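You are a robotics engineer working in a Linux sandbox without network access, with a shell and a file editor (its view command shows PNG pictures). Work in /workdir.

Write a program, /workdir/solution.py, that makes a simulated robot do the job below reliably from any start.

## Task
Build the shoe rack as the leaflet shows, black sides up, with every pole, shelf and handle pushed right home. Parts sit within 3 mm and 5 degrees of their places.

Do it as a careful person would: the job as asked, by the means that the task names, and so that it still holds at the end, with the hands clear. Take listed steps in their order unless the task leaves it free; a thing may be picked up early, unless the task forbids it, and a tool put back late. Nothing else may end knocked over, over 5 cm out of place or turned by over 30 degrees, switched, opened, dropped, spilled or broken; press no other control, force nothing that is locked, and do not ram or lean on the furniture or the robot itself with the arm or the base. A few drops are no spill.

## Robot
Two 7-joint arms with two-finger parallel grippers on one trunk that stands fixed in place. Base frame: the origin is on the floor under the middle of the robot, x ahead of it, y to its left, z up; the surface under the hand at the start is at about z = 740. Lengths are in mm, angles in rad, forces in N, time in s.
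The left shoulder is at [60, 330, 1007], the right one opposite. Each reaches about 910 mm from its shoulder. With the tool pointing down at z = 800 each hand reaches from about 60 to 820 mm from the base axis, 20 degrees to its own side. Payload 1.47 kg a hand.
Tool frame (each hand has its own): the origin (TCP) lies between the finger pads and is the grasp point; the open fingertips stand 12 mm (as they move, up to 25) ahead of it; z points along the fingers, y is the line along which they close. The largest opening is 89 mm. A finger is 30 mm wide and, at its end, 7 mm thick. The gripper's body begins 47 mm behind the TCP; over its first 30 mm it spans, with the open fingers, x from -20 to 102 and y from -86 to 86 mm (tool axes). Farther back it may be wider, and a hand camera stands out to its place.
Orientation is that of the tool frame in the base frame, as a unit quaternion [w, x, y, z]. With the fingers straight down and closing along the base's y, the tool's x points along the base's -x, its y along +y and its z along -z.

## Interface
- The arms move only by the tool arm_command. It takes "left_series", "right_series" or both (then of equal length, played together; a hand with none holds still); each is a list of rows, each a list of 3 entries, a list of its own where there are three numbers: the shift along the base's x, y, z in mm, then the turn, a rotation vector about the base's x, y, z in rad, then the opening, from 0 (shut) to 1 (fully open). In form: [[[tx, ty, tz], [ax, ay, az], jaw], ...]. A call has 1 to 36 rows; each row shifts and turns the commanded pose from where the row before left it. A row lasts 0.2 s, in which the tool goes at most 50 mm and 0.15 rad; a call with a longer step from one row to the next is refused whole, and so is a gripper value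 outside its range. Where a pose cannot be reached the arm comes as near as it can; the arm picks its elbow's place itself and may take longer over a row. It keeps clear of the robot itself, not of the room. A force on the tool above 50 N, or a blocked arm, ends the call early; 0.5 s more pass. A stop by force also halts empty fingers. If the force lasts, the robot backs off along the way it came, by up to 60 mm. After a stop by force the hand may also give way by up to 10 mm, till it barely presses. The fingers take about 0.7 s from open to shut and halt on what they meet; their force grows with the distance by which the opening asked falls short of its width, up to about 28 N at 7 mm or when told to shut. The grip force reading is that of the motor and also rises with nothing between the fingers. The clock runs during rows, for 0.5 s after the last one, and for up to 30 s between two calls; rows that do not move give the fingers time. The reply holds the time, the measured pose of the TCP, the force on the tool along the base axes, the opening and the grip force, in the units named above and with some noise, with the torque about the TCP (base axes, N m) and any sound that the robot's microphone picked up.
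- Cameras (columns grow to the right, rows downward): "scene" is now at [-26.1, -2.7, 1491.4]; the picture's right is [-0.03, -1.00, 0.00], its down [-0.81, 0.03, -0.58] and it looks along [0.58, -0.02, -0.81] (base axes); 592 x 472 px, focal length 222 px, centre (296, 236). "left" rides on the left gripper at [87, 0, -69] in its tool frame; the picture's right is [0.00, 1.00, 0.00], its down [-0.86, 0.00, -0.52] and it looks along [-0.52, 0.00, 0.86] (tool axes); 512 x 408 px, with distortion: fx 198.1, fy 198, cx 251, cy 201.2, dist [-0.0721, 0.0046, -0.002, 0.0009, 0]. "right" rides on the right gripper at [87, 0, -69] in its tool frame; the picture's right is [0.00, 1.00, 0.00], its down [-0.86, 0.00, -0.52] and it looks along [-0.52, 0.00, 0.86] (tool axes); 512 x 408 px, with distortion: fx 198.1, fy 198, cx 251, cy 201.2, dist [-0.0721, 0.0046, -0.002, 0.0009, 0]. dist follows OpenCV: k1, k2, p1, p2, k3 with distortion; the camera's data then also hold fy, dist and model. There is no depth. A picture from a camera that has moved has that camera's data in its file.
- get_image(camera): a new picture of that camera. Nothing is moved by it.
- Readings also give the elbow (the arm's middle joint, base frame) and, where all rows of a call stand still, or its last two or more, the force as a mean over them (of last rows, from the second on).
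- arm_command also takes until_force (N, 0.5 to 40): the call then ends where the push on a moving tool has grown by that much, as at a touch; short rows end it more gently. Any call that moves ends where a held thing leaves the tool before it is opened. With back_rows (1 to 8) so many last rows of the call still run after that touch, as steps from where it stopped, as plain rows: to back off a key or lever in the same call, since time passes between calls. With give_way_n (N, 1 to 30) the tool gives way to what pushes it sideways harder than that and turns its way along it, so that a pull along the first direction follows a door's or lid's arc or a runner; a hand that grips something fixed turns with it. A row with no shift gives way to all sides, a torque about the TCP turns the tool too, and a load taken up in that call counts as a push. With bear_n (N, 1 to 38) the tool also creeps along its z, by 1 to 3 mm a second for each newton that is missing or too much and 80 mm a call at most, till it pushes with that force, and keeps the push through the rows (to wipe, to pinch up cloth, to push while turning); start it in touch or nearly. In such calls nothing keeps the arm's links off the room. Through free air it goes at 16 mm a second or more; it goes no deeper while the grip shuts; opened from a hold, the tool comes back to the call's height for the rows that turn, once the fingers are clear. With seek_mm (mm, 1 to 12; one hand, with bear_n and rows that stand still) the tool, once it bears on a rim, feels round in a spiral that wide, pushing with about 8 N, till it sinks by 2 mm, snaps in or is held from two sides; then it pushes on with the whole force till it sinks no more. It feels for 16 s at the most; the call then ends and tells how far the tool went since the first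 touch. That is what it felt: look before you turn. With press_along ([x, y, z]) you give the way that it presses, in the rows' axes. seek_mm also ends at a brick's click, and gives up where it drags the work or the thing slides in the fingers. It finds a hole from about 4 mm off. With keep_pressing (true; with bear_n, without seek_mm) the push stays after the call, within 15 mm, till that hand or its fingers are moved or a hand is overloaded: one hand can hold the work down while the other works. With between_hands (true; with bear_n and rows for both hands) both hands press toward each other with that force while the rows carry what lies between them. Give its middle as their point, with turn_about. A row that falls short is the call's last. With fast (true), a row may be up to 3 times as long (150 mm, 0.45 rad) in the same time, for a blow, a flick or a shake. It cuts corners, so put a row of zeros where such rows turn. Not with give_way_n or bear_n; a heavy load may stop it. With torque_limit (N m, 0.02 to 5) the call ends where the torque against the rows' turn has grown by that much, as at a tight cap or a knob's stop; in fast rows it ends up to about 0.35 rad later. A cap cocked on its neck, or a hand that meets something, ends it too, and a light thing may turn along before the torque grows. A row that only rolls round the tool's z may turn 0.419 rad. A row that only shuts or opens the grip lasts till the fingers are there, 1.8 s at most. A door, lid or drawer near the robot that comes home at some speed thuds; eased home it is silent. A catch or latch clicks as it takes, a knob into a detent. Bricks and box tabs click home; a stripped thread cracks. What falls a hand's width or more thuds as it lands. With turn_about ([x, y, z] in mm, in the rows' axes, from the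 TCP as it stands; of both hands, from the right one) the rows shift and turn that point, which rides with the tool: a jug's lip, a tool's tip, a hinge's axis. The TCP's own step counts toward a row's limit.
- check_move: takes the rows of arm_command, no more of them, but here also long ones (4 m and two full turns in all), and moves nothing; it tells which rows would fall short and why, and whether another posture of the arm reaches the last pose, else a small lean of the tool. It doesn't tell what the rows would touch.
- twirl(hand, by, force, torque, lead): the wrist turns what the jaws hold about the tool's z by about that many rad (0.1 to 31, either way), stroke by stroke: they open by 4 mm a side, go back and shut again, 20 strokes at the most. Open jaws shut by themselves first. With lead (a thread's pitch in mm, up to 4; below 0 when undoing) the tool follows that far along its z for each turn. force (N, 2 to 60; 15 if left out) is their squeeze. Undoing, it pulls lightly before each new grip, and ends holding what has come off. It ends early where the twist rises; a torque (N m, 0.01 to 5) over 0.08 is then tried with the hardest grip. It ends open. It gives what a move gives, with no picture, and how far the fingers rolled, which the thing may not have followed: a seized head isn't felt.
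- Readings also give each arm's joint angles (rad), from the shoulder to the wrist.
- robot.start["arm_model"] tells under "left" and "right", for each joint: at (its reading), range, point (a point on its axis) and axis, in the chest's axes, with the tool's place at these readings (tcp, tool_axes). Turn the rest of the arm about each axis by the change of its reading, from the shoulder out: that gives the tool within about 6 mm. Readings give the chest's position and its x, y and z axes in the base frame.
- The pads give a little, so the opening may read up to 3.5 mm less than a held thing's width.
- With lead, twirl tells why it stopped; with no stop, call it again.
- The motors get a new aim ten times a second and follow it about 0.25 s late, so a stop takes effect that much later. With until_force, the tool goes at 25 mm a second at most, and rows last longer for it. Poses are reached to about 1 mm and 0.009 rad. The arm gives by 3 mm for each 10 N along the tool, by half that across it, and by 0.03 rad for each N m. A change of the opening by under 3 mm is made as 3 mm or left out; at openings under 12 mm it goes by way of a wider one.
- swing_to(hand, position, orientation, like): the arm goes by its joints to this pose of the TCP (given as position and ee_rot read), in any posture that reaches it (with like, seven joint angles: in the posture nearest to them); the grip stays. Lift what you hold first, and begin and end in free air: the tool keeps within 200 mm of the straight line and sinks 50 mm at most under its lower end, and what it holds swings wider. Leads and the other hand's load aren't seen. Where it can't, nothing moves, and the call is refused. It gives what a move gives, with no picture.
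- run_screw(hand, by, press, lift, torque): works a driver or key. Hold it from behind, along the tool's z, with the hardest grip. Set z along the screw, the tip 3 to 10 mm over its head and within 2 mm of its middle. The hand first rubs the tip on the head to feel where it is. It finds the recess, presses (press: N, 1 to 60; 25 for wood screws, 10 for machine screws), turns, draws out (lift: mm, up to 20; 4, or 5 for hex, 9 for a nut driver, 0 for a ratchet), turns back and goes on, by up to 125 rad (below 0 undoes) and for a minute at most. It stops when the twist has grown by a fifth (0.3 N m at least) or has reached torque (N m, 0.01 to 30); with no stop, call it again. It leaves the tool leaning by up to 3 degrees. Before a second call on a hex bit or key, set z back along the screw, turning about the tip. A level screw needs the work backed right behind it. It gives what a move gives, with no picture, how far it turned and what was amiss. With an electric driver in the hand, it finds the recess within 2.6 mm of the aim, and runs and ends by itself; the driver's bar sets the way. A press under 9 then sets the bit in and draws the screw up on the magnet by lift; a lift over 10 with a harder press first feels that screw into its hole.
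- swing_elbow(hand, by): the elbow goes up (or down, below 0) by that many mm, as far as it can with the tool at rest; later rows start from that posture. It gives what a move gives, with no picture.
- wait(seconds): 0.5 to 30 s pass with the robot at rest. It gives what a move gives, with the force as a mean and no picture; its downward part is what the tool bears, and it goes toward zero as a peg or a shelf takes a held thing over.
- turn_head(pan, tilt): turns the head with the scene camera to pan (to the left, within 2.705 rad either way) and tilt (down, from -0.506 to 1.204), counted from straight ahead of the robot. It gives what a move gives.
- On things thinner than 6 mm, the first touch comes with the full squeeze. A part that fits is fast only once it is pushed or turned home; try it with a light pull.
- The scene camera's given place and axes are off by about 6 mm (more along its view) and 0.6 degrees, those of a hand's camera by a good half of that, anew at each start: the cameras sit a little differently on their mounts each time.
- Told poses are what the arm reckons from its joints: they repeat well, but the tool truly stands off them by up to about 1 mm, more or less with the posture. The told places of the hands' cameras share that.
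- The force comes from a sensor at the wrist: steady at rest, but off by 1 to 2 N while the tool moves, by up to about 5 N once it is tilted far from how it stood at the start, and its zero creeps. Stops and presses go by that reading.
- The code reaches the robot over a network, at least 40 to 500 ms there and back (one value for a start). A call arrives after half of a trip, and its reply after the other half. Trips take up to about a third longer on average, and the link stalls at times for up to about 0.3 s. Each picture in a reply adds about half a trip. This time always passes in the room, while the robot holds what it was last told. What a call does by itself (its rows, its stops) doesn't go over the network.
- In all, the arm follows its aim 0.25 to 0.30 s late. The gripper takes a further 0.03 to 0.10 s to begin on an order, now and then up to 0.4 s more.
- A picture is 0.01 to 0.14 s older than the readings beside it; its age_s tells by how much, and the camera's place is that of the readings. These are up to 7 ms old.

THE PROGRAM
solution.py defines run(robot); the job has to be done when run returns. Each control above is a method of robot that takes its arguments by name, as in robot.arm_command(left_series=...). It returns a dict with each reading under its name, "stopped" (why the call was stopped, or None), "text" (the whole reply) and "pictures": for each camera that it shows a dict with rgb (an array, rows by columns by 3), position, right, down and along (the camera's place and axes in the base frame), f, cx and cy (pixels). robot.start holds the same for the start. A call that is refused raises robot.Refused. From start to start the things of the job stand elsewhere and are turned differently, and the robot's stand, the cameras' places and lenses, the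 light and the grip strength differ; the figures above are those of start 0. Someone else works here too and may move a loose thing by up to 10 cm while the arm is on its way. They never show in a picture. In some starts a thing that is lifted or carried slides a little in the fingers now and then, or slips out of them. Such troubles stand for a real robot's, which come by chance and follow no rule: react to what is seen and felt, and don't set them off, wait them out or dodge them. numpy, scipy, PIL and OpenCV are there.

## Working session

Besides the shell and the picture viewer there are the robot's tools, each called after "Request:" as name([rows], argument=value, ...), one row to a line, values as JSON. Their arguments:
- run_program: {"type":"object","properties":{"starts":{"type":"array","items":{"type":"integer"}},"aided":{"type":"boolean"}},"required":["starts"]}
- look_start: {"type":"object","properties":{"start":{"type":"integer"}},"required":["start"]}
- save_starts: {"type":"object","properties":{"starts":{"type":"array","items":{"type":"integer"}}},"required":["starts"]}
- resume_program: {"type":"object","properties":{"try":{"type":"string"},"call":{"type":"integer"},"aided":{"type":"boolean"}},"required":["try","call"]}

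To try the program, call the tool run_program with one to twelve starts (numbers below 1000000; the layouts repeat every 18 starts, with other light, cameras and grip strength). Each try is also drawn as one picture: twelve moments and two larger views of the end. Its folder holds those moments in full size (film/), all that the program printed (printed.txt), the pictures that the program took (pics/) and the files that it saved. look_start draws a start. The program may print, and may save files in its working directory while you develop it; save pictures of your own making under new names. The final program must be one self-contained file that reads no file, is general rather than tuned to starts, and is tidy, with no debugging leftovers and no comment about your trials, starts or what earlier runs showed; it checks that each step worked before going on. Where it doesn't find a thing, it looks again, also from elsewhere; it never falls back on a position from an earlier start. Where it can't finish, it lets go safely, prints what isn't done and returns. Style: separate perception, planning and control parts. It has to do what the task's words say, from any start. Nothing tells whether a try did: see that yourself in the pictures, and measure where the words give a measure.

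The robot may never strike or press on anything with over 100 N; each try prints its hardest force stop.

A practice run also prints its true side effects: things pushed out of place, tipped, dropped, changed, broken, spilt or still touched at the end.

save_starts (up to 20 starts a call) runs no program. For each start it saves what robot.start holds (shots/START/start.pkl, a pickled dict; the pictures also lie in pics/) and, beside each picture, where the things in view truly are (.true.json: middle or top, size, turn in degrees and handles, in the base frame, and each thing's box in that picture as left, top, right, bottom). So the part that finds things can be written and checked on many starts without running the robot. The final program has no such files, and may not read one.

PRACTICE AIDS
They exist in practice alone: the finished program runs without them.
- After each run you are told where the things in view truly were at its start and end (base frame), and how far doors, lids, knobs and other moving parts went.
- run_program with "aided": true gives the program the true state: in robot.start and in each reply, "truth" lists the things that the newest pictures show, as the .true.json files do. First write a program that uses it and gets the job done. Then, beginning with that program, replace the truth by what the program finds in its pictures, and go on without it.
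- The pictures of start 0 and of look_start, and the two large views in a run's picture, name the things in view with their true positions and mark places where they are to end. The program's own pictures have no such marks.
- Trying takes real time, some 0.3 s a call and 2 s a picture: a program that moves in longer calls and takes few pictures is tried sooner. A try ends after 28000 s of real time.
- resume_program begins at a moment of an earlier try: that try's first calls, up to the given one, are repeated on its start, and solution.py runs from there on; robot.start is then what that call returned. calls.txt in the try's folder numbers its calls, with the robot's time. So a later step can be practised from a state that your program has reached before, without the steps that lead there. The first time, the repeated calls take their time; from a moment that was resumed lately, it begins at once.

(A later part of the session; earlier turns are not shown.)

```bash
cd /workdir; cat src/a_head.py src/b_see.py
```

```text
"""Builds a three-tier shoe rack with two arms.

The file has four parts: perception (finding parts in pictures), planning (choosing hand poses that
can be reached and keep clear), control (moving, gripping and pressing) and the job itself.
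Lengths are in mm, angles in rad and forces in N. A pose is a 4 x 4 matrix.
"""
import contextlib
import functools
import itertools

import cv2
import numpy as np
from scipy.optimize import least_squares
from scipy.spatial.transform import Rotation

HANDS = ("left", "right")
SIDE = {"left": 1, "right": -1}
OTHER = {"left": "right", "right": "left"}
AHEAD, LEFT, UP = np.eye(3)
DEG = np.pi / 180

# Sizes of the parts.
TABLE_Z = 740.0
HALF_SPAN = 101.5        # from the middle of a rack's end to a socket; panels and handles match it
HALF_LENGTH = 203.0      # from the middle of a shelf to an end bar
SHELF_HEIGHT = 46.0
SOCKET_BORE = 5.25
SOCKET_DEPTH = 16.5
CLOTH_TOP = 30.0
END_BAR_TOP = 33.0
END_BAR_WIDTH = 12.0
POLE_LENGTH = 158.0
POLE_RADIUS = 5.0
PANEL_HEIGHT = 120.0
SLEEVE_BORE = 7.5
SLEEVE_RADIUS = 9.5
HANDLE_HEIGHT = 53.0     # from the collars' seats to the middle of the bar
HANDLE_RADIUS = 7.5
HANDLE_BEND = 20.0
COLLAR_RADIUS = 8.5
COLLAR_LENGTH = 20.5
PEG_LENGTH = 16.0
BLOCK_SIZE = (50.0, 400.0, 38.0)
BLOCK_FLOOR = 6.0
HOLE_PITCH = 50.0
HOLE_RADIUS = 5.5
STAND_SIZE = (250.0, 80.0, 12.0)
PANEL_PITCH = 50.0
LEAFLET_SIZE = (10.0, 480.0, 300.0)
LEAFLET_LEAN = 25 * DEG
TIER = SHELF_HEIGHT + POLE_LENGTH - 2 * SOCKET_DEPTH


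class Mishap(Exception):
    """Something went otherwise than planned; the step may still be done by trying again."""


# ======================================================================================
# Geometry
# ======================================================================================

def unit(v):
    v = np.asarray(v, float)
    return v / np.maximum(np.linalg.norm(v, axis=-1, keepdims=True), 1e-9)


def shift(*offset):
    pose = np.eye(4)
    pose[:3, 3] = np.hstack(offset)
    return pose


def turn(rotation_vector, about=(0, 0, 0)):
    pose = np.eye(4)
    pose[:3, :3] = Rotation.from_rotvec(rotation_vector).as_matrix()
    pose[:3, 3] = about - pose[:3, :3] @ about
    return pose


def frame(origin, z, x):
    """The pose at origin with this z axis and its x axis as near to x as can be."""
    z = unit(z)
    y = unit(np.cross(z, x))
    pose = shift(origin)
    pose[:3, :3] = np.column_stack([np.cross(y, z), y, z])
    return pose


def level(origin, yaw):
    return shift(origin) @ turn(yaw * UP)


def nudge(pose, step, pivot=(0, 0, 0)):
    """The pose after a small shift and a turn about a pivot, all given in its own axes."""
    return pose @ shift(step[:3]) @ turn(step[3:], pivot)


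def inverse(pose):
    return np.linalg.inv(pose)


def place(pose, points):
    return np.asarray(points, float) @ pose[:3, :3].T + pose[:3, 3]


def origin_of(pose):
    return pose[:3, 3].copy()


def yaw_of(pose):
    return np.arctan2(pose[1, 0], pose[0, 0])


def moved_to(pose, origin):
    return shift(origin - pose[:3, 3]) @ pose


def difference(start, end):
    """The shift and the turn, in base axes, that lead from one pose to another."""
    return end[:3, 3] - start[:3, 3], Rotation.from_matrix(end[:3, :3] @ start[:3, :3].T).as_rotvec()


def blend(start, end, share):
    offset, rotation = difference(start, end)
    return shift(share * offset) @ turn(share * rotation, start[:3, 3]) @ start


def spaced(a, b, step):
    """Points from a to b, about step apart."""
    count = int(np.linalg.norm(np.subtract(b, a)) / step) + 2
    return np.linspace(a, b, count)


def corner(x_sign, y_sign, z=SHELF_HEIGHT):
    """A socket's place in the frame of a shelf: x across it, y along it, z up from its feet."""
    return np.array([x_sign * HALF_SPAN, y_sign * HALF_LENGTH, z])


def shelf_between(near, far, near_side, across):
    """The pose of a shelf from the middles of its ends, at socket height, and the direction across it."""
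    along = unit(near - far) * near_side
    return frame(near, np.cross(across, along), np.cross(along, np.cross(across, along))) @ shift(-corner(0, near_side))


def hole_in_block(hole, z=BLOCK_SIZE[2]):
    """A hole's place in the frame of the block; the holes are counted from the left."""
    return np.array([0, (3.5 - hole) * HOLE_PITCH, z])


CORNERS = list(itertools.product((-1, 1), (1, -1)))


# ======================================================================================
# Perception
# ======================================================================================

LIGHT, WOOD = 0, 1


class View:
    """A picture with its camera: samples brightness and wood colour at points in space."""

    def __init__(self, picture, pose=None):
        self.pose = self.told_pose(picture) if pose is None else pose
        self.focal = np.array([picture["f"], picture.get("fy", picture["f"])], np.float32)
        self.centre = np.array([picture["cx"], picture["cy"]], np.float32)
        self.distortion = [float(k) for k in picture.get("dist", np.zeros(5))]
        rgb = np.asarray(picture["rgb"], np.float32)
        light = rgb.mean(axis=2)
        bright = np.percentile(light, 85)
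        white = np.median(rgb[light > 0.8 * bright], axis=0)
        smooth = cv2.GaussianBlur(rgb / white, (0, 0), 0.7)
        wood = (smooth[..., 0] - smooth[..., 2]) / (smooth[..., 0] + smooth[..., 2] + 0.15)
        self.layers = np.dstack([light / bright, 2 * wood]).astype(np.float32)

    @staticmethod
    def told_pose(picture):
        return frame(picture["position"], picture["along"], picture["right"])

    @property
    def eye(self):
        return origin_of(self.pose)

    def project(self, points):
        """Pixel positions of points; far outside the picture for those behind the camera."""
        local = (np.asarray(points, np.float32) - self.eye.astype(np.float32)) @ self.pose[:3, :3].astype(np.float32)
        depth = np.maximum(local[..., 2], 1e-2)
        x, y = np.clip(local[..., 0] / depth, -2.4, 2.4), np.clip(local[..., 1] / depth, -2.4, 2.4)
        k1, k2, p1, p2, k3 = self.distortion
        r2 = x * x + y * y
        gain = 1 + r2 * (k1 + r2 * (k2 + r2 * k3)) + 2 * (p1 * y + p2 * x)
        return np.stack([x * gain + p2 * r2, y * gain + p1 * r2], axis=-1) * self.focal + self.centre

    def sample(self, pixels, layer):
        """Values at rows of pixel positions, from the layer named for each row; NaN where unseen."""
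        pixels = np.ascontiguousarray(pixels, np.float32)
        values = cv2.remap(self.layers, pixels, None, cv2.INTER_LINEAR, borderValue=(np.nan, np.nan))
        return np.where(np.reshape(layer, (-1, 1)) == WOOD, values[..., WOOD], values[..., LIGHT])

    def hide(self, points):
        """Leaves out the part of the picture that a convex body with these corners covers."""
        hull = cv2.convexHull(np.round(self.project(points)).astype(np.int32))
        cv2.fillConvexPoly(self.layers, hull, (np.nan, np.nan))

    def hide_gripper(self, tool, opening):
        tip = fingertip_reach(opening)
        for sign in (1, -1):
            for half_width, part in ((15.5, [(0, tip), (8, tip), (0, tip - 45), (8, tip - 45)]),
                                     (9, [(0, tip - 14), (14, tip - 14), (0, tip - 45), (18, tip - 45)]),
                                     (13, [(0, tip - 42), (22, tip - 42), (-5, -50), (48, -50), (48, -43)])):
                points = [(x, sign * max(opening / 2 + y, 0), z) for y, z in part for x in (-half_width, half_width)]
                self.hide(place(tool, points))
        for y in range(-90, 90, 20):
            self.hide(place(tool, list(itertools.product((-22, 22), (y, y + 20), (-46, -70)))))


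def fingertip_reach(opening):
    """How far the fingertips stand ahead of the TCP."""
    return 24 - 12 * (opening / 89) ** 2


# An outline is an array with a row for each bit of edge: its place, the direction in which the
# picture gets brighter (or more wood-coloured) across it, and the layer that shows it.

def edges(points, directions, layer=LIGHT):
    points, directions = np.broadcast_arrays(points, unit(directions))
    return np.column_stack([points, directions, np.full(len(points), layer)])


def ring_edges(centre, radius, count=20, layer=LIGHT):
    """A level circle that is darker inside."""
    angles = np.arange(count) * 2 * np.pi / count
    outward = np.column_stack([np.cos(angles), np.sin(angles), 0 * angles])
    return edges(centre + radius * outward, outward, layer)


def tube_edges(a, b, radius, eye, bright, step=6):
    points = spaced(a, b, step)
    across = unit(np.cross(np.subtract(b, a), points - eye))
    sense = -1 if bright else 1
    return np.vstack([edges(points + s * radius * across, sense * s * across) for s in (1, -1)])


def dome_edges(centre, axis, radius, eye, bright, count=9):
    """The rounded end of a tube that points along axis."""
    across = unit(np.cross(axis, centre - eye))
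    forward = unit(np.cross(centre - eye, across))
    angles = np.linspace(0.15, np.pi - 0.15, count)[:, None]
    outward = np.cos(angles) * across + np.sin(angles) * forward
    return edges(centre + radius * outward, -outward if bright else outward)


def board_outline(size, eye, step=16):
    """The silhouette of a wooden box that stands on its frame's origin."""
    rows = []
    for axis, sign in itertools.product((0, 1), (1, -1)):
        outward, along = sign * np.eye(3)[axis], np.eye(3)[1 - axis]
        facing = eye @ outward > size[axis] / 2
        middle = outward * size[axis] / 2 + (0 if facing else size[2]) * UP
        half = along * (size[1 - axis] / 2 - 5)
        rows.append(edges(spaced(middle - half, middle + half, min(step, size[1 - axis] / 6)), -outward, WOOD))
    return np.vstack(rows)


def block_outline(eye, empty_holes=()):
    holes = [ring_edges(hole_in_block(hole), HOLE_RADIUS) for hole in empty_holes]
    return np.vstack([board_outline(BLOCK_SIZE, eye)] + holes)


def pole_tops_outline(eye, full_holes):
    """The block with the rounded tops of its poles, which mirror no wood."""
    tops = [hole_in_block(hole, BLOCK_FLOOR + POLE_LENGTH - POLE_RADIUS) for hole in full_holes]
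    return np.vstack([board_outline(BLOCK_SIZE, eye)] + [ring_edges(top, POLE_RADIUS, 8, WOOD) for top in tops])


def stand_outline(eye):
    return board_outline(STAND_SIZE, eye)


def cloth_outline(eye):
    rows = []
    for sign in (1, -1):
        rows.append(edges(spaced((-85, sign * 183.5, CLOTH_TOP), (85, sign * 183.5, CLOTH_TOP), 12), sign * LEFT))
        rod = tube_edges((sign * 91, -172, 24), (sign * 91, 172, 24), 6, eye, bright=False, step=20)
        rows.append(rod[rod[:, 3] * sign > 0])
    return np.vstack(rows)


def shelf_outline(eye, open_sockets=()):
    rows = [cloth_outline(eye)] + [ring_edges(corner(*signs), SOCKET_BORE) for signs in open_sockets]
    for end, edge in itertools.product((1, -1), (1, -1)):
        y = end * HALF_LENGTH + edge * END_BAR_WIDTH / 2
        rows.append(edges(spaced((-78, y, END_BAR_TOP), (78, y, END_BAR_TOP), 12), -edge * LEFT))
    return np.vstack(rows)


def leg_outline(eye, y):
    """In a handle's frame, x leads from between the collars' seats to the bar, and y along the bar."""
    parts = ((POLE_RADIUS - PEG_LENGTH, -5, POLE_RADIUS), (2, COLLAR_LENGTH - 2, COLLAR_RADIUS),
             (COLLAR_LENGTH + 3, HANDLE_HEIGHT - HANDLE_BEND, HANDLE_RADIUS))
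    rows = [tube_edges((start, y, 0), (end, y, 0), radius, eye, True, 3) for start, end, radius in parts]
    return np.vstack(rows + [dome_edges(np.array([POLE_RADIUS - PEG_LENGTH, y, 0]), -AHEAD, POLE_RADIUS, eye, True)])


def handle_outline(eye):
    straight = HALF_SPAN - HANDLE_BEND
    bar = tube_edges((HANDLE_HEIGHT, -straight, 0), (HANDLE_HEIGHT, straight, 0), HANDLE_RADIUS, eye, True, 5)
    return np.vstack([bar, leg_outline(eye, HALF_SPAN), leg_outline(eye, -HALF_SPAN)])


def search(view, outline, poses, width, contrast=0.12):
    """Scores each pose by how clearly the outline shows there, width mm to either side of its edges."""
    rows = outline(place(inverse(poses[len(poses) // 2]), view.eye))
    scores = []
    for batch in np.array_split(np.asarray(poses, np.float32), len(poses) // 2000 + 1):
        sides = []
        for sense in (1, -1):
            points = np.column_stack([rows[:, :3] + sense * width * rows[:, 3:6], np.ones(len(rows))])
            placed = (points.astype(np.float32) @ batch[:, :3].reshape(-1, 4).T).reshape(len(rows), -1, 3)
            sides.append(view.sample(view.project(placed), rows[:, 6]))
        scores.append(np.nan_to_num(np.tanh((sides[0] - sides[1]) / contrast)).mean(axis=0))
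    return np.concatenate(scores)


def poses_around(pose, reach, step, yaw_reach=0.0, yaw_step=1.0):
    """A grid of poses shifted in a pose's own xy plane and turned about its z."""
    def grid(limit, stride):
        return np.arange(-int(limit / stride), int(limit / stride) + 1) * stride

    xs, ys = (grid(limit, step) for limit in np.broadcast_to(reach, 2))
    offsets = np.array(list(itertools.product(xs, ys, [0]))) @ pose[:3, :3].T
    turned = np.array([pose @ turn(yaw * UP) for yaw in grid(yaw_reach, yaw_step)])
    poses = np.repeat(turned[:, None], len(offsets), axis=1)
    poses[:, :, :3, 3] += offsets
    return poses.reshape(-1, 4, 4)


def best_pose(view, outline, poses, width, contrast=0.12):
    scores = search(view, outline, poses, width, contrast)
    return poses[np.argmax(scores)], float(scores.max())


def measure_edges(view, rows, pose, reach):
    """For each bit of edge: its place, its normal in the picture, the offset (px) and strength found."""
    points = place(pose, rows[:, :3])
    pixels = view.project(points)
    normals = rows[:, 3:6] @ pose[:3, :3].T
    across = view.project(points + 0.5 * normals) - pixels
    sight = unit(points - view.eye)
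    tangents = np.where(np.abs(rows[:, 5:6]) < 1e-9, np.cross(pose[:3, 2], normals), np.cross(sight, normals))
    along = unit(view.project(points + 0.5 * unit(tangents)) - pixels)
    across = unit(across - along * np.sum(across * along, axis=1, keepdims=True))
    offsets = np.arange(-reach - 1.5, reach + 1.51, 0.5)
    spots = pixels[:, None] + offsets[:, None] * across[:, None]
    profile = sum(view.sample(spots + k * along[:, None], rows[:, 6]) for k in (-0.7, 0, 0.7)) / 3
    seen = np.isfinite(profile).all(axis=1)
    profile = np.nan_to_num(profile)
    slope = (profile[:, 4:] + profile[:, 3:-1] - profile[:, 1:-3] - profile[:, :-4]) / 3
    offsets = offsets[2:-2]
    is_peak = (slope[:, 1:-1] >= slope[:, :-2]) & (slope[:, 1:-1] >= slope[:, 2:])
    appeal = is_peak * np.sqrt(np.maximum(slope[:, 1:-1], 0)) * np.exp(-0.5 * (offsets[1:-1] / reach) ** 2)
    peak = np.argmax(appeal, axis=1) + 1
    before, top, after = (slope[np.arange(len(rows)), peak + k] for k in (-1, 0, 1))
    found = offsets[peak] + 0.25 * np.clip((after - before) / np.maximum(2 * top - before - after, 1e-9), -1, 1)
    strength = np.where(appeal.max(axis=1) > 0, top, 0)
    return points[seen], across[seen], found[seen], strength[seen]


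def fit(view, outline, pose, spread, reaches=(4, 3, 2, 1.5, 1.5), faint=0.02, pivot=(0, 0, 0)):
    """Draws a pose onto the edges in the view.

    spread says how far the pose may be off along and about its own axes. Blur shifts all edges to
    their bright or dark side alike, so that shift is fitted too. Returns the pose and the share of
    the outline that edges back.
    """
    spread, probes = np.asarray(spread, float), np.repeat([0.5, 2e-3], 3)
    start, change, support = pose, np.zeros(7), 0.0
    for reach in reaches:
        rows = outline(place(inverse(pose), view.eye))
        points, across, offsets, strength = measure_edges(view, rows, pose, reach)
        local = place(inverse(pose), points)
        moves = [view.project(place(nudge(pose, probe, pivot), local)) - view.project(points) for probe in np.diag(probes)]
        slopes = np.column_stack([np.einsum("kni,ni->nk", moves, across) / probes * spread, np.full(len(offsets), 0.4)])
        weights = strength ** 2 / (strength ** 2 + faint ** 2)
        step, change[6] = np.zeros(7), 0
        for scale in (reach, reach / 2, reach / 2.5, reach / 2.5):
            trust = weights / (1 + ((offsets - slopes @ step) / scale) ** 2) ** 2 / 0.5 ** 2
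            step = np.linalg.solve(slopes.T * trust @ slopes + np.eye(7), slopes.T * trust @ offsets - change)
        change += step
        pose = nudge(start, change[:6] * spread, pivot)
        support = float(np.sum(weights * (np.abs(offsets - slopes @ step) < 0.8)) / len(rows))
    return pose, support


def find_on_table(view, outline, guess, reach, yaw_reach, step=6.0, contrast=0.12):
    """Searches round a guess for a thing that lies on the table. Returns its pose and a score."""
    pose, score = best_pose(view, outline, poses_around(guess, reach, step, yaw_reach, step / 150), step, contrast)
    pose, _ = best_pose(view, outline, poses_around(pose, step, step / 3, step / 150, step / 450), step / 2, contrast)
    pose, _ = fit(view, outline, pose, (3, 3, 0, 0, 0, 0.02), (3, 2, 2))
    return pose, score


def find_block(view, guess, full_holes):
    """The pose of the block, or None. Its ends may merge with a stand, so the poles settle its place lengthwise."""
    pose, score = find_on_table(view, block_outline, guess, 110, 10 * DEG, 5, 0.3)
    with_tops = functools.partial(pole_tops_outline, full_holes=full_holes)
    pose, _ = best_pose(view, with_tops, poses_around(pose, (0, 60), 1.0), 4, 0.3)
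    return fit(view, block_outline, pose, (2, 2, 0, 0, 0, 0.005), (2, 1.5))[0] if score > 0.5 else None


def find_stand(view, guess):
    """The pose of a panel stand, or None."""
    pose, score = find_on_table(view, stand_outline, guess, 70, 10 * DEG, 5, 0.3)
    return pose if score > 0.4 else None


def find_bore(view, guess, radius, reach, rim=1.6, contrast=0.15):
    """The middle of a dark, level opening near a guess and at the guess's height, or None."""
    def mouth(eye):
        return ring_edges(np.zeros(3), radius)

    pose, score = best_pose(view, mouth, poses_around(shift(guess), reach, 1.0), rim, contrast)
    if score < 0.7:
        return None
    pose, _ = best_pose(view, mouth, poses_around(pose, 2, 0.5), rim / 2, 2 * contrast)
    pose, support = fit(view, mouth, pose, (2, 2, 0, 0, 0, 0), (2, 1.5, 1.5), faint=contrast / 7.5)
    return origin_of(pose) if support > 0.65 else None


def find_sockets(view, shelf, reach, corners=CORNERS):
    """The sockets of a shelf that the view shows, by corner."""
    found = {signs: find_bore(view, place(shelf, corner(*signs)), SOCKET_BORE, reach) for signs in corners}
    return {signs: spot for signs, spot in found.items() if spot is not None}


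def find_panel(view, guess, reach):
    """The pose of the middle of an upright panel's top edge, by the mouths of its sleeves, or None."""
    local = [(-HALF_SPAN, 0, 0), (HALF_SPAN, 0, 0)]
    mouths = [find_bore(view, spot, SLEEVE_BORE, reach, 1.1, 0.04) for spot in place(guess, local)]
    if mouths[0] is None or mouths[1] is None or abs(np.linalg.norm(mouths[1] - mouths[0]) - 2 * HALF_SPAN) > 4:
        return None
    return match_level(guess, local, mouths, np.ones(2))


def match_level(pose, local, seen, weights):
    """Shifts and turns a pose about the vertical so that its local points fall on those seen."""
    placed, seen = place(pose, local), np.asarray(seen)
    middle, seen_middle = (np.average(points, axis=0, weights=weights) for points in (placed, seen))
    a, b = placed - middle, seen - seen_middle
    yaw = np.arctan2(weights @ np.cross(a, b)[:, 2], weights @ np.sum(a[:, :2] * b[:, :2], axis=1) + 1e-9)
    return shift((seen_middle - middle) * (1, 1, 0)) @ turn(yaw * UP, middle) @ pose


def settle_on_sockets(view, shelf, sockets):
    """The shelf's pose that agrees with the sockets seen; near ones count most."""
    weights = np.array([np.linalg.norm(spot - view.eye) ** -4 for spot in sockets.values()])
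    return match_level(shelf, [corner(*signs) for signs in sockets], list(sockets.values()), weights / weights.sum())


def find_shelf_outline(view, guess, reach=120, yaw_reach=15 * DEG):
    """A level shelf, by its cloth and then its end bars. Returns the pose and the share backed by edges."""
    pose, _ = find_on_table(view, cloth_outline, guess, reach, yaw_reach)
    pose, _ = best_pose(view, shelf_outline, poses_around(pose, (4, 80), 2.0, 0.01, 0.005), 2.5)
    return fit(view, shelf_outline, pose, (3, 3, 0, 0, 0, 0.02), (3, 2, 1.5))


def find_held_shelf(view, guess, held_side):
    """The pose of a shelf that hangs by one end bar, from a view of its other end, or None."""
    far = [signs for signs in CORNERS if signs[1] != held_side]
    outline, pivot = functools.partial(shelf_outline, open_sockets=far), corner(0, held_side, END_BAR_TOP)
    steps = itertools.product(np.arange(-3, 3.1, 1.5), held_side * np.arange(-0.2, 0.2, 0.005), np.arange(-0.04, 0.041, 0.004))
    pose, _ = best_pose(view, outline, np.array([nudge(guess, (0, y, 0, pitch, 0, yaw), pivot) for y, pitch, yaw in steps]), 2.0)
    pose, _ = fit(view, outline, pose, (1, 2, 1, 0.02, 0.01, 0.02), (3, 2, 1.5), pivot=pivot)
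    sockets = find_sockets(view, pose, 3, far)
    return settle_on_sockets(view, pose, sockets) if len(sockets) == 2 else None


def find_shelf(view, guess, reach=120, yaw_reach=15 * DEG):
    """A level shelf, by its outline and then its sockets. Returns the pose and the sockets, or None."""
    pose, _ = find_shelf_outline(view, guess, reach, yaw_reach)
    sockets = find_sockets(view, pose, 8)
    while len(sockets) >= 2:
        settled = settle_on_sockets(view, pose, sockets)
        misfit = {signs: np.linalg.norm(place(settled, corner(*signs)) - spot) / np.linalg.norm(spot - view.eye)
                  for signs, spot in sockets.items()}
        worst = max(misfit, key=misfit.get)
        if misfit[worst] < 0.02:
            return settled, sockets
        del sockets[worst]
    return None


def find_handle(view, guess, reach, yaw_reach):
    """The pose of a handle that lies on the table, or None."""
    pose, score = find_on_table(view, handle_outline, guess, reach, yaw_reach, 5.0, 0.06)
    return pose if score > 0.55 else None


def find_held_handle(view, guess, leg):
    """The pose of a handle that is held by its bar, from one leg in front of a dark shelf, or None."""
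    outline, pivot = functools.partial(leg_outline, y=leg * HALF_SPAN), (HANDLE_HEIGHT, 0, 0)
    steps = itertools.product(np.arange(-16, 16.1, 1.0), np.arange(-0.4, 0.41, 0.015))
    pose, _ = best_pose(view, outline, np.array([nudge(guess, (0, y, 0, 0, roll, 0), pivot) for y, roll in steps]), 1.5)
    pose, support = fit(view, outline, pose, (0.3, 2, 0.3, 0, 0.03, 0), (4, 3, 3), pivot=pivot)
    return pose if support > 0.4 else None


def solve_mount(sightings, shelf):
    """How a hand camera truly sits, from its sightings of a shelf's sockets from several poses.

    A sighting is the camera's assumed pose, a corner and the direction to it in the camera's axes.
    Returns the step from the assumed pose to the true one, the shelf's pose and the typical misfit.
    """
    def shelf_at(values):
        return nudge(shelf, (values[6], values[7], 0, 0, 0, values[8]))

    def misfits(values):
        gaps = []
        for camera, signs, direction in sightings:
            spot = place(inverse(nudge(camera, values[:6])) @ shelf_at(values), corner(*signs))
            gaps.append((unit(spot) - direction) * 250)
        return np.concatenate(gaps + [values[:3] / 12, values[3:6] / 0.02])

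    result = least_squares(misfits, np.zeros(9), loss="cauchy", f_scale=0.7, x_scale=[1, 1, 1] + [4e-3] * 3 + [1, 1, 4e-3])
    return result.x[:6], shelf_at(result.x), float(np.median(np.linalg.norm(result.fun[:-6].reshape(-1, 3), axis=1)))


class Cameras:
    """Takes pictures. A hand camera's pose is the hand's pose with the camera's mount on it."""

    def __init__(self, robot, tools):
        self.robot = robot
        self.head = np.array(robot.start["head pan, tilt"])
        self.mount = {hand: inverse(tools[hand]) @ View.told_pose(robot.start["pictures"][hand]) for hand in HANDS}

    def overview(self, pan=0.0, tilt=0.0):
        """A picture from the head, turned by this much from how it stood at the start."""
        aim = np.add(self.robot.start["head pan, tilt"], (pan, tilt))
        if np.abs(aim - self.head).max() > 0.01:
            self.robot.turn_head(pan=float(aim[0]), tilt=float(np.clip(aim[1], -0.5, 1.2)))
            self.head = aim
        return View(self.robot.get_image(camera="scene")["pictures"]["scene"])

    def from_hand(self, hand, tool, opening):
        view = View(self.robot.get_image(camera=hand)["pictures"][hand], tool @ self.mount[hand])
        view.hide_gripper(tool, opening)
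        return view
```

```bash
cd /workdir; cat src/c_plan.py src/d_move.py
```

```text
# ======================================================================================
# Planning
# ======================================================================================

UPPER_ARM, FOREARM = 297.7, 351.1
WRIST_BACK, WRIST_ASIDE = 247.0, 76.0
EASY_STRETCH, FAIR_STRETCH, FULL_STRETCH = 600.0, 615.0, 636.0   # from the shoulder to the wrist
EASY_FOLD, FULL_FOLD = 128.0, 108.0
CAMERA_IN_TOOL = np.array([87.0, 0.0, -69.0])


class Layout:
    """Where the parts are believed to be, and what of the rack stands."""

    def __init__(self):
        self.rack = None          # pose of the base shelf
        self.block = self.leaflet = None
        self.full_holes = list(range(8))
        self.spare_shelves, self.stands, self.spare_handles = {}, {}, {}
        self.full_slots = {hand: [-1, 1] for hand in HANDS}
        self.top_level = 0
        self.rack_poles, self.rack_panels, self.rack_handles = [], [], []

    def fence_off_leaflet(self):
        """The leaflet leans back from behind the left spare shelf, to the left of the block."""
        to_rack = inverse(self.rack)
        behind = place(to_rack @ self.spare_shelves["left"], [corner(*signs) for signs in CORNERS])[:, 0].max()
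        beside = place(to_rack @ self.block, (0, BLOCK_SIZE[1] / 2, 0))[1]
        self.leaflet = self.rack @ shift(behind + 15, beside + 20 + LEAFLET_SIZE[1] / 2, 0) @ turn(LEAFLET_LEAN * LEFT)

    def shelf(self, storey):
        return self.rack @ shift(0, 0, storey * TIER)

    def socket(self, storey, signs):
        return place(self.shelf(storey), corner(*signs))

    def open_sockets(self, storey):
        return [signs for signs in CORNERS if (storey, signs) not in self.rack_poles and signs[1] not in self.rack_handles]

    def pole_top(self, storey, signs):
        return self.socket(storey, signs) + (POLE_LENGTH - SOCKET_DEPTH) * UP

    def rack_end(self, storey, side):
        """The pose midway between the mouths of the two sockets at one end of a shelf."""
        return self.shelf(storey) @ shift(0, side * HALF_LENGTH, SHELF_HEIGHT)

    def hole_floor(self, hole):
        return place(self.block, hole_in_block(hole, BLOCK_FLOOR))

    def empty_holes(self):
        return [hole for hole in range(8) if hole not in self.full_holes]

    def slot(self, hand, slot):
        """The pose of the middle of a panel's top edge; slot 1 is the one further from the rack."""
        return self.stands[hand] @ shift(0, slot * SIDE[hand] * PANEL_PITCH / 2, STAND_SIZE[2] + PANEL_HEIGHT)

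    def boxes(self):
        """Everything that is in the way, by name: the pose of its foot's middle, and its size."""
        pole = (2 * POLE_RADIUS + 4, 2 * POLE_RADIUS + 4, POLE_LENGTH)
        shelf = (2 * HALF_SPAN + 17, 2 * HALF_LENGTH + 17, SHELF_HEIGHT)
        panel = (2 * (HALF_SPAN + SLEEVE_RADIUS), 2 * SLEEVE_RADIUS, PANEL_HEIGHT)
        boxes = {"table": (shift(600, 0, TABLE_Z - 40), (860, 1800, 40))}
        if self.rack is None:
            return boxes
        boxes["block"] = (self.block, BLOCK_SIZE)
        boxes["leaflet"] = (self.leaflet, LEAFLET_SIZE)
        boxes.update({("hole", hole): (shift(self.hole_floor(hole)), pole) for hole in self.full_holes})
        boxes.update({("spare", hand): (pose, shelf) for hand, pose in self.spare_shelves.items()})
        for hand, slots in self.full_slots.items():
            boxes.update({("slot", hand, slot): (self.slot(hand, slot) @ shift(-PANEL_HEIGHT * UP), panel) for slot in slots})
        boxes.update({("shelf", storey): (self.shelf(storey), shelf) for storey in range(self.top_level + 1)})
        for storey, signs in self.rack_poles:
            boxes["pole", storey, signs] = (shift(self.pole_top(storey, signs) - POLE_LENGTH * UP), pole)
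        boxes.update({("panel", storey, side): (self.rack_end(storey, side), panel) for storey, side in self.rack_panels})
        boxes.update({("handle", side): (self.rack_end(2, side), panel[:2] + (62,)) for side in self.rack_handles})
        return boxes


def tool_pose(tcp, heading, tilt):
    """Fingers down, the camera toward heading; with tilt the fingers lean that way too."""
    ahead = np.array([np.cos(heading), np.sin(heading), 0])
    return frame(tcp, np.sin(tilt) * ahead - np.cos(tilt) * UP, np.cos(tilt) * ahead + np.sin(tilt) * UP)


def viewing_pose(target, heading, tilt, distance, off_axis=22 * DEG):
    """The tool pose from which the hand's camera sees target, that far off the fingers' direction."""
    sight = CAMERA_IN_TOOL + distance * np.array([-np.sin(off_axis), 0, np.cos(off_axis)])
    return tool_pose(target, heading, tilt) @ shift(-sight)


def stages(start, route, most_turn=0.7):
    """Cuts a route into parts, none of which turns the hand by much more than most_turn."""
    stage, turned = [], 0.0
    for goal in route:
        angle = np.linalg.norm(difference(start, goal)[1])
        count = int(angle / most_turn) + 1
        for k in range(count):
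            if stage and turned + angle / count > most_turn:
                yield stage
                stage, turned = [], 0.0
            stage.append(blend(start, goal, (k + 1) / count))
            turned += angle / count
        start = goal
    yield stage


def tilts_near(liked, least, most):
    """Tilts between two limits in degrees, each with a cost that grows away from the liked one."""
    return {tilt * DEG: abs(tilt - liked) / 2.5 for tilt in range(least, most + 1, 5)}


def hand_balls(opening):
    """Balls (x, y, z, radius) in the tool frame that cover the gripper and its camera."""
    tip, gap = fingertip_reach(opening), opening / 2
    balls = [(92, 0, -80, 20), (60, 0, -106, 10), (0, 0, -195, 41), (0, 0, -247, 48), (0, 0, -68, 25)]
    for s in (1, -1):
        balls += [(x, s * (gap + 3.5), tip - 5, 5) for x in (-10, 10)]
        balls += [(x, s * (gap + 6), tip - 22, 8) for x in (-8, 8)]
        balls += [(0, s * (gap + 9), tip - 42, 14), (0, s * (gap + 26), -48, 14), (0, s * (46 + 0.6 * gap), -52, 13)]
        balls += [(-43, s * 8, z, 15) for z in (-86, -106)]
        balls += [(0, s * 27, -70, 26), (0, s * 20, -110, 32), (0, s * 10, -150, 39)]
    return np.array(balls, float)


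def rod_balls(a, b, radius):
    points = spaced(a, b, max(2 * radius, 20))
    return np.column_stack([points, np.full(len(points), radius)])


class Planner:
    """Chooses among hand poses and ways by how well the arm reaches and keeps clear."""

    def __init__(self, robot, layout):
        self.layout = layout
        chest = np.array(robot.start["chest position"])
        self.shoulder = {hand: chest + robot.start["arm_model"][hand]["point"][0] for hand in HANDS}

    def bearing(self, hand, point):
        """The direction from the shoulder to a point, seen from above."""
        offset = point - self.shoulder[hand]
        return np.arctan2(offset[1], offset[0])

    def wrists(self, hand, poses):
        along = poses[..., :3, 2]
        back = poses[..., :3, 3] - WRIST_BACK * along
        home = self.shoulder[hand] - back
        return back + WRIST_ASIDE * unit(home - along * np.sum(home * along, axis=-1, keepdims=True))

    def stretch(self, hand, poses):
        return np.linalg.norm(self.wrists(hand, poses) - self.shoulder[hand], axis=-1)

    def elbow_droop(self, hand, pose, elbow):
        """How far the elbow is under the highest place that it can have with the hand at this pose."""
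        line = unit(self.wrists(hand, pose) - self.shoulder[hand])
        arm = elbow - self.shoulder[hand]
        bulge = arm - line * (arm @ line)
        return np.linalg.norm(bulge) * np.hypot(line[0], line[1]) - bulge[2]

    def balls(self, hand, poses, opening, load=None):
        """For each pose, balls that cover the hand, what it holds, the wrist and the forearm."""
        local = hand_balls(opening) if load is None else np.vstack([hand_balls(opening), load])
        centres = np.einsum("nij,kj->nki", poses[:, :3, :3], local[:, :3]) + poses[:, None, :3, 3]
        wrists = self.wrists(hand, poses)
        home = unit(self.shoulder[hand] - wrists)
        rise = unit(UP - home * home[:, 2:])
        span = self.stretch(hand, poses)[:, None]
        angle = np.arccos(np.clip((FOREARM ** 2 + span ** 2 - UPPER_ARM ** 2) / (2 * FOREARM * span), -1, 1)) + 0.15
        lengths = np.array([0, 60, 120, 180, 240, 300])[None, :, None]
        arm = wrists[:, None] + lengths * (np.cos(angle) * home + np.sin(angle) * rise)[:, None]
        return np.concatenate([centres, arm], axis=1), np.concatenate([local[:, 3], [56, 50, 48, 48, 52, 56]])

    def gaps(self, hand, poses, opening, load=None, ignore=()):
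        """For each pose, the least distance between the arm with its load and anything else."""
        centres, radii = self.balls(hand, poses, opening, load)
        least = np.full(len(poses), np.inf)
        for name, (foot, size) in self.layout.boxes().items():
            if name not in ignore:
                outside = np.abs(place(inverse(foot @ shift(0, 0, size[2] / 2)), centres)) - np.divide(size, 2)
                distance = np.linalg.norm(np.maximum(outside, 0), axis=-1) + np.minimum(outside.max(axis=-1), 0)
                least = np.minimum(least, (distance - radii).min(axis=1))
        return least

    def strain(self, hand, path, opening, load=None, ignore=(), margin=25.0):
        """What speaks against a path: coming near things, and stretching or folding the arm far."""
        poses = [path[0]]
        for start, end in zip(path, path[1:]):
            offset, rotation = difference(start, end)
            count = int(max(np.linalg.norm(offset) / 25, np.linalg.norm(rotation) / 0.12)) + 1
            poses += [blend(start, end, (k + 1) / count) for k in range(count)]
        poses = np.array(poses)
        gaps, stretch = self.gaps(hand, poses, opening, load, ignore), self.stretch(hand, poses)
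        crowding = np.sum(np.maximum(margin - gaps, 0) ** 2) / margin + 100 * max(4 - gaps.min(), 0)
        effort = max(stretch.max() - EASY_STRETCH, EASY_FOLD - stretch.min(), 0)
        excess = max(stretch.max() - FULL_STRETCH, FULL_FOLD - stretch.min(), 0)
        return crowding + effort ** 2 / 30 + 100 * excess

    def within_reach(self, hand, pose, most_tilt=0):
        """The pose, tilted by up to most_tilt degrees and then drawn toward the shoulder, as far as the arm needs."""
        home = unit((self.shoulder[hand] - origin_of(pose)) * (1, 1, 0))
        for _ in range(most_tilt // 5):
            if self.stretch(hand, pose) > FAIR_STRETCH:
                pose = turn(5 * DEG * np.cross(UP, home), origin_of(pose)) @ pose
        for _ in range(3):
            pose = shift(home * max(self.stretch(hand, pose) - FAIR_STRETCH, 0)) @ pose
        return pose

    def route(self, hand, start, goal, opening, load=None, ignore=()):
        """Poses that lead from start to goal: straight, or up and over."""
        routes = [[goal]]
        for rise, most_tilt in itertools.product((0, 40, 80, 130, 180, 240), (0, 30)):
            height = max(start[2, 3], goal[2, 3]) + rise
            over = [self.within_reach(hand, shift((height - pose[2, 3]) * UP) @ pose, most_tilt) for pose in (start, goal)]
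            routes.append(over + [goal])

        def cost(route):
            length = np.linalg.norm(np.diff([origin_of(pose) for pose in [start] + route], axis=0), axis=1).sum()
            return length / 10 + self.strain(hand, [start] + route, opening, load, ignore, margin=45.0)

        return min(routes, key=cost)

    def best_stance(self, hand, point, path_for, opening, manners, ignore=(), swings=(0, -15, 15, -30, 30, -50, 50, -75, 75)):
        """The heading and manner for working at a point; path_for gives the poses that they lead to.

        manners holds the choices other than the heading, such as tilts, each with what speaks against it.
        """
        def cost(stance):
            swing, manner = stance
            path = path_for(self.bearing(hand, point) + swing * DEG, manner)
            return abs(swing) / 5 + manners[manner] + self.strain(hand, path, opening, None, ignore)

        swing, manner = min(itertools.product(swings, manners), key=cost)
        return self.bearing(hand, point) + swing * DEG, manner

    def best_hold(self, hand, holds, paths, opening, ignore=()):
        """Of the hand's poses on a part, in order of liking, the one that suits the part's paths best."""
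        def cost(index):
            return 2 * index + sum(self.strain(hand, [pose @ holds[index] for pose in path], opening, None, ignore)
                                   for path in paths)

        return holds[min(range(len(holds)), key=cost)]

    def rest(self, hand):
        """A pose off to the hand's side, clear of the rack and of the other arm."""
        y = SIDE[hand] * 400.0 if self.layout.rack is None else self.layout.rack[1, 3] + SIDE[hand] * 440.0
        tcp = np.array([300.0, y, 1180.0])
        return tool_pose(tcp, self.bearing(hand, tcp), 0)


# ======================================================================================
# Control
# ======================================================================================

FULL_OPENING = 89.0
MAX_ROWS = 36


class Load:
    """A part in a hand."""

    def __init__(self, tool, part, rods, source, width):
        self.taken_at = tool                   # the hand's pose when it gripped
        self.pose = inverse(tool) @ part       # the part's pose in the tool frame
        self.rods = rods                       # (start, end, radius) of rods that cover it, in its own frame
        self.source = source                   # its name in the layout
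        self.width = width                     # the opening read when it is held

    def balls(self):
        return np.vstack([rod_balls(*place(self.pose, [a, b]), radius) for a, b, radius in self.rods])


class Arms:
    """Moves the hands. Rows count from the commanded pose, so that pose is tracked as the aim."""

    def __init__(self, robot):
        self.robot = robot
        self.reading = robot.start
        self.aim = {hand: self.pose(hand) for hand in HANDS}
        self.jaw = {hand: 1.0 for hand in HANDS}
        self.load = {hand: None for hand in HANDS}

    def pose(self, hand):
        w, x, y, z = self.reading[hand + "_ee_rot"]
        return shift(self.reading[hand + "_position"]) @ turn(Rotation.from_quat([x, y, z, w]).as_rotvec())

    def force(self, hand):
        return np.array(self.reading[hand + "_contact_force"], float)

    def opening(self, hand):
        return self.reading[hand + "_opening"]

    def elbow(self, hand):
        return np.array(self.reading[hand + "_elbow"], float)

    def is_twisted(self, hand):
        """Whether the upper arm has rolled far round, which it may when it passes through the upright."""
        return abs(self.reading[hand + "_joint angles"][2]) > 0.7

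    def send(self, hand, rows, **options):
        """Plays rows. Returns False if they were cut short, and raises if a part was lost."""
        for first in range(0, len(rows), MAX_ROWS):
            self.reading = self.robot.arm_command(**{hand + "_series": rows[first:first + MAX_ROWS]}, **options)
            cut_short = self.reading["stopped"] or "out of reach" in self.reading["text"]
            if cut_short:
                self.aim[hand] = self.pose(hand)
            self.check_loads()
            if cut_short:
                return False
        return True

    def check_loads(self):
        for hand, load in self.load.items():
            if load and self.opening(hand) < load.width / 2:
                self.load[hand] = None
                raise Mishap(f"the part slipped out of the {hand} hand")

    def follow(self, hand, path, stride=40.0, twist=0.13, **options):
        """Goes through poses in straight lines, at stride mm a row. Returns False if stopped."""
        rows = []
        for goal in path:
            offset, rotation = difference(self.aim[hand], goal)
            count = int(max(np.linalg.norm(offset) / stride, np.linalg.norm(rotation) / twist)) + 1
            rows += [[(offset / count).tolist(), (rotation / count).tolist(), self.jaw[hand]]] * count
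            if goal is not path[-1]:
                rows.append(self.still(hand))
            self.aim[hand] = goal
        return self.send(hand, rows, **options)

    def still(self, hand):
        return [[0, 0, 0], [0, 0, 0], self.jaw[hand]]

    def travel(self, hand, path, stride=40.0, twist=0.13):
        """Goes through free air, and makes sure that the hand arrives."""
        for _ in range(3):
            self.follow(hand, path, stride, twist)
            offset, rotation = difference(self.pose(hand), path[-1])
            if self.reading["stopped"]:
                raise Mishap(f"the {hand} arm was stopped on its way: {self.reading['stopped']}")
            if np.linalg.norm(offset) < 2 and np.linalg.norm(rotation) < 0.015:
                return
            self.aim[hand], path = self.pose(hand), path[-1:]
        if np.linalg.norm(offset) > 6:
            raise Mishap(f"the {hand} arm did not get to where it was sent")

    def move_by(self, hand, offset, stride=15.0, **options):
        return self.follow(hand, [shift(offset) @ self.aim[hand]], stride, **options)

    def align(self, hand, goal, points, tolerance=0.4):
        """Corrects the hand until these points of the tool frame are where goal would put them."""
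        points = np.atleast_2d(points)
        for _ in range(4):
            placed, wanted = place(self.pose(hand), points), place(goal, points)
            if np.linalg.norm(placed - wanted, axis=1).max() < tolerance:
                return
            rotation = difference(self.pose(hand), goal)[1] * (len(points) > 1)
            fix = shift(np.mean(wanted - placed, axis=0)) @ turn(rotation, placed.mean(axis=0))
            self.follow(hand, [fix @ self.aim[hand]], 10.0)

    def grip(self, hand, opening):
        """Sets the opening in mm (0 grips firmly), and returns the opening read."""
        self.jaw[hand] = min(opening / FULL_OPENING, 1.0)
        self.send(hand, [self.still(hand)] * 3)
        return self.opening(hand)

    def take(self, hand, part, rods, source, widths):
        """Grips a part. Returns whether the opening is one of those that fit it."""
        width = self.grip(hand, 0)
        if widths[0] < width < widths[1]:
            self.load[hand] = Load(self.pose(hand), part, rods, source, width)
        return self.load[hand] is not None

    def release(self, hand, opening):
        self.load[hand] = None
        self.grip(hand, opening)

    def touch(self, hand, offset, force=3.0, stride=2.0):
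        """Moves by offset till the hand meets something. Returns whether it did."""
        return not self.move_by(hand, offset, stride, until_force=force)

    def press(self, hand, point, force, lowest, free_force):
        """Pushes a point of the tool frame straight down, till the force or the height is reached.

        The arm gives sideways under load, which is made up for at each step. Returns the point's
        height and the force at the end, and then takes the load off.
        """
        start = self.pose(hand)
        for _ in range(20):
            pose = self.pose(hand)
            spot, push = place(pose, point), self.force(hand)[2] - free_force[2]
            if push > force - 3 or spot[2] < lowest + 0.3:
                break
            sink = np.clip((force - push) / 2.8, 1, 8)
            drift = (place(start, point) - spot) * (1, 1, 0)
            fix = shift(drift - sink * UP) @ turn(difference(pose, start)[1], spot)
            if not self.follow(hand, [fix @ self.aim[hand]], 3.0):
                break
        height, push = place(self.pose(hand), point)[2], self.force(hand)[2] - free_force[2]
        self.follow(hand, [self.pose(hand)], 6.0)
        return height, push

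    def swing_to(self, hand, pose, bearing):
        """Goes by the joints to a pose with the camera outward, with the elbow right above the arm."""
        x, y, z, w = Rotation.from_matrix(pose[:3, :3]).as_quat()
        upright = [-SIDE[hand] * bearing, -0.5, 0.0, 1.9, 0.0, 1.7, 0.0]
        try:
            self.reading = self.robot.swing_to(hand=hand, position=origin_of(pose).tolist(), orientation=[w, x, y, z],
                                               like=upright)
            self.aim[hand] = self.pose(hand)
        except self.robot.Refused:
            self.travel(hand, [pose])

    def raise_elbow(self, hand):
        with contextlib.suppress(self.robot.Refused):
            self.reading = self.robot.swing_elbow(hand=hand, by=250)
```

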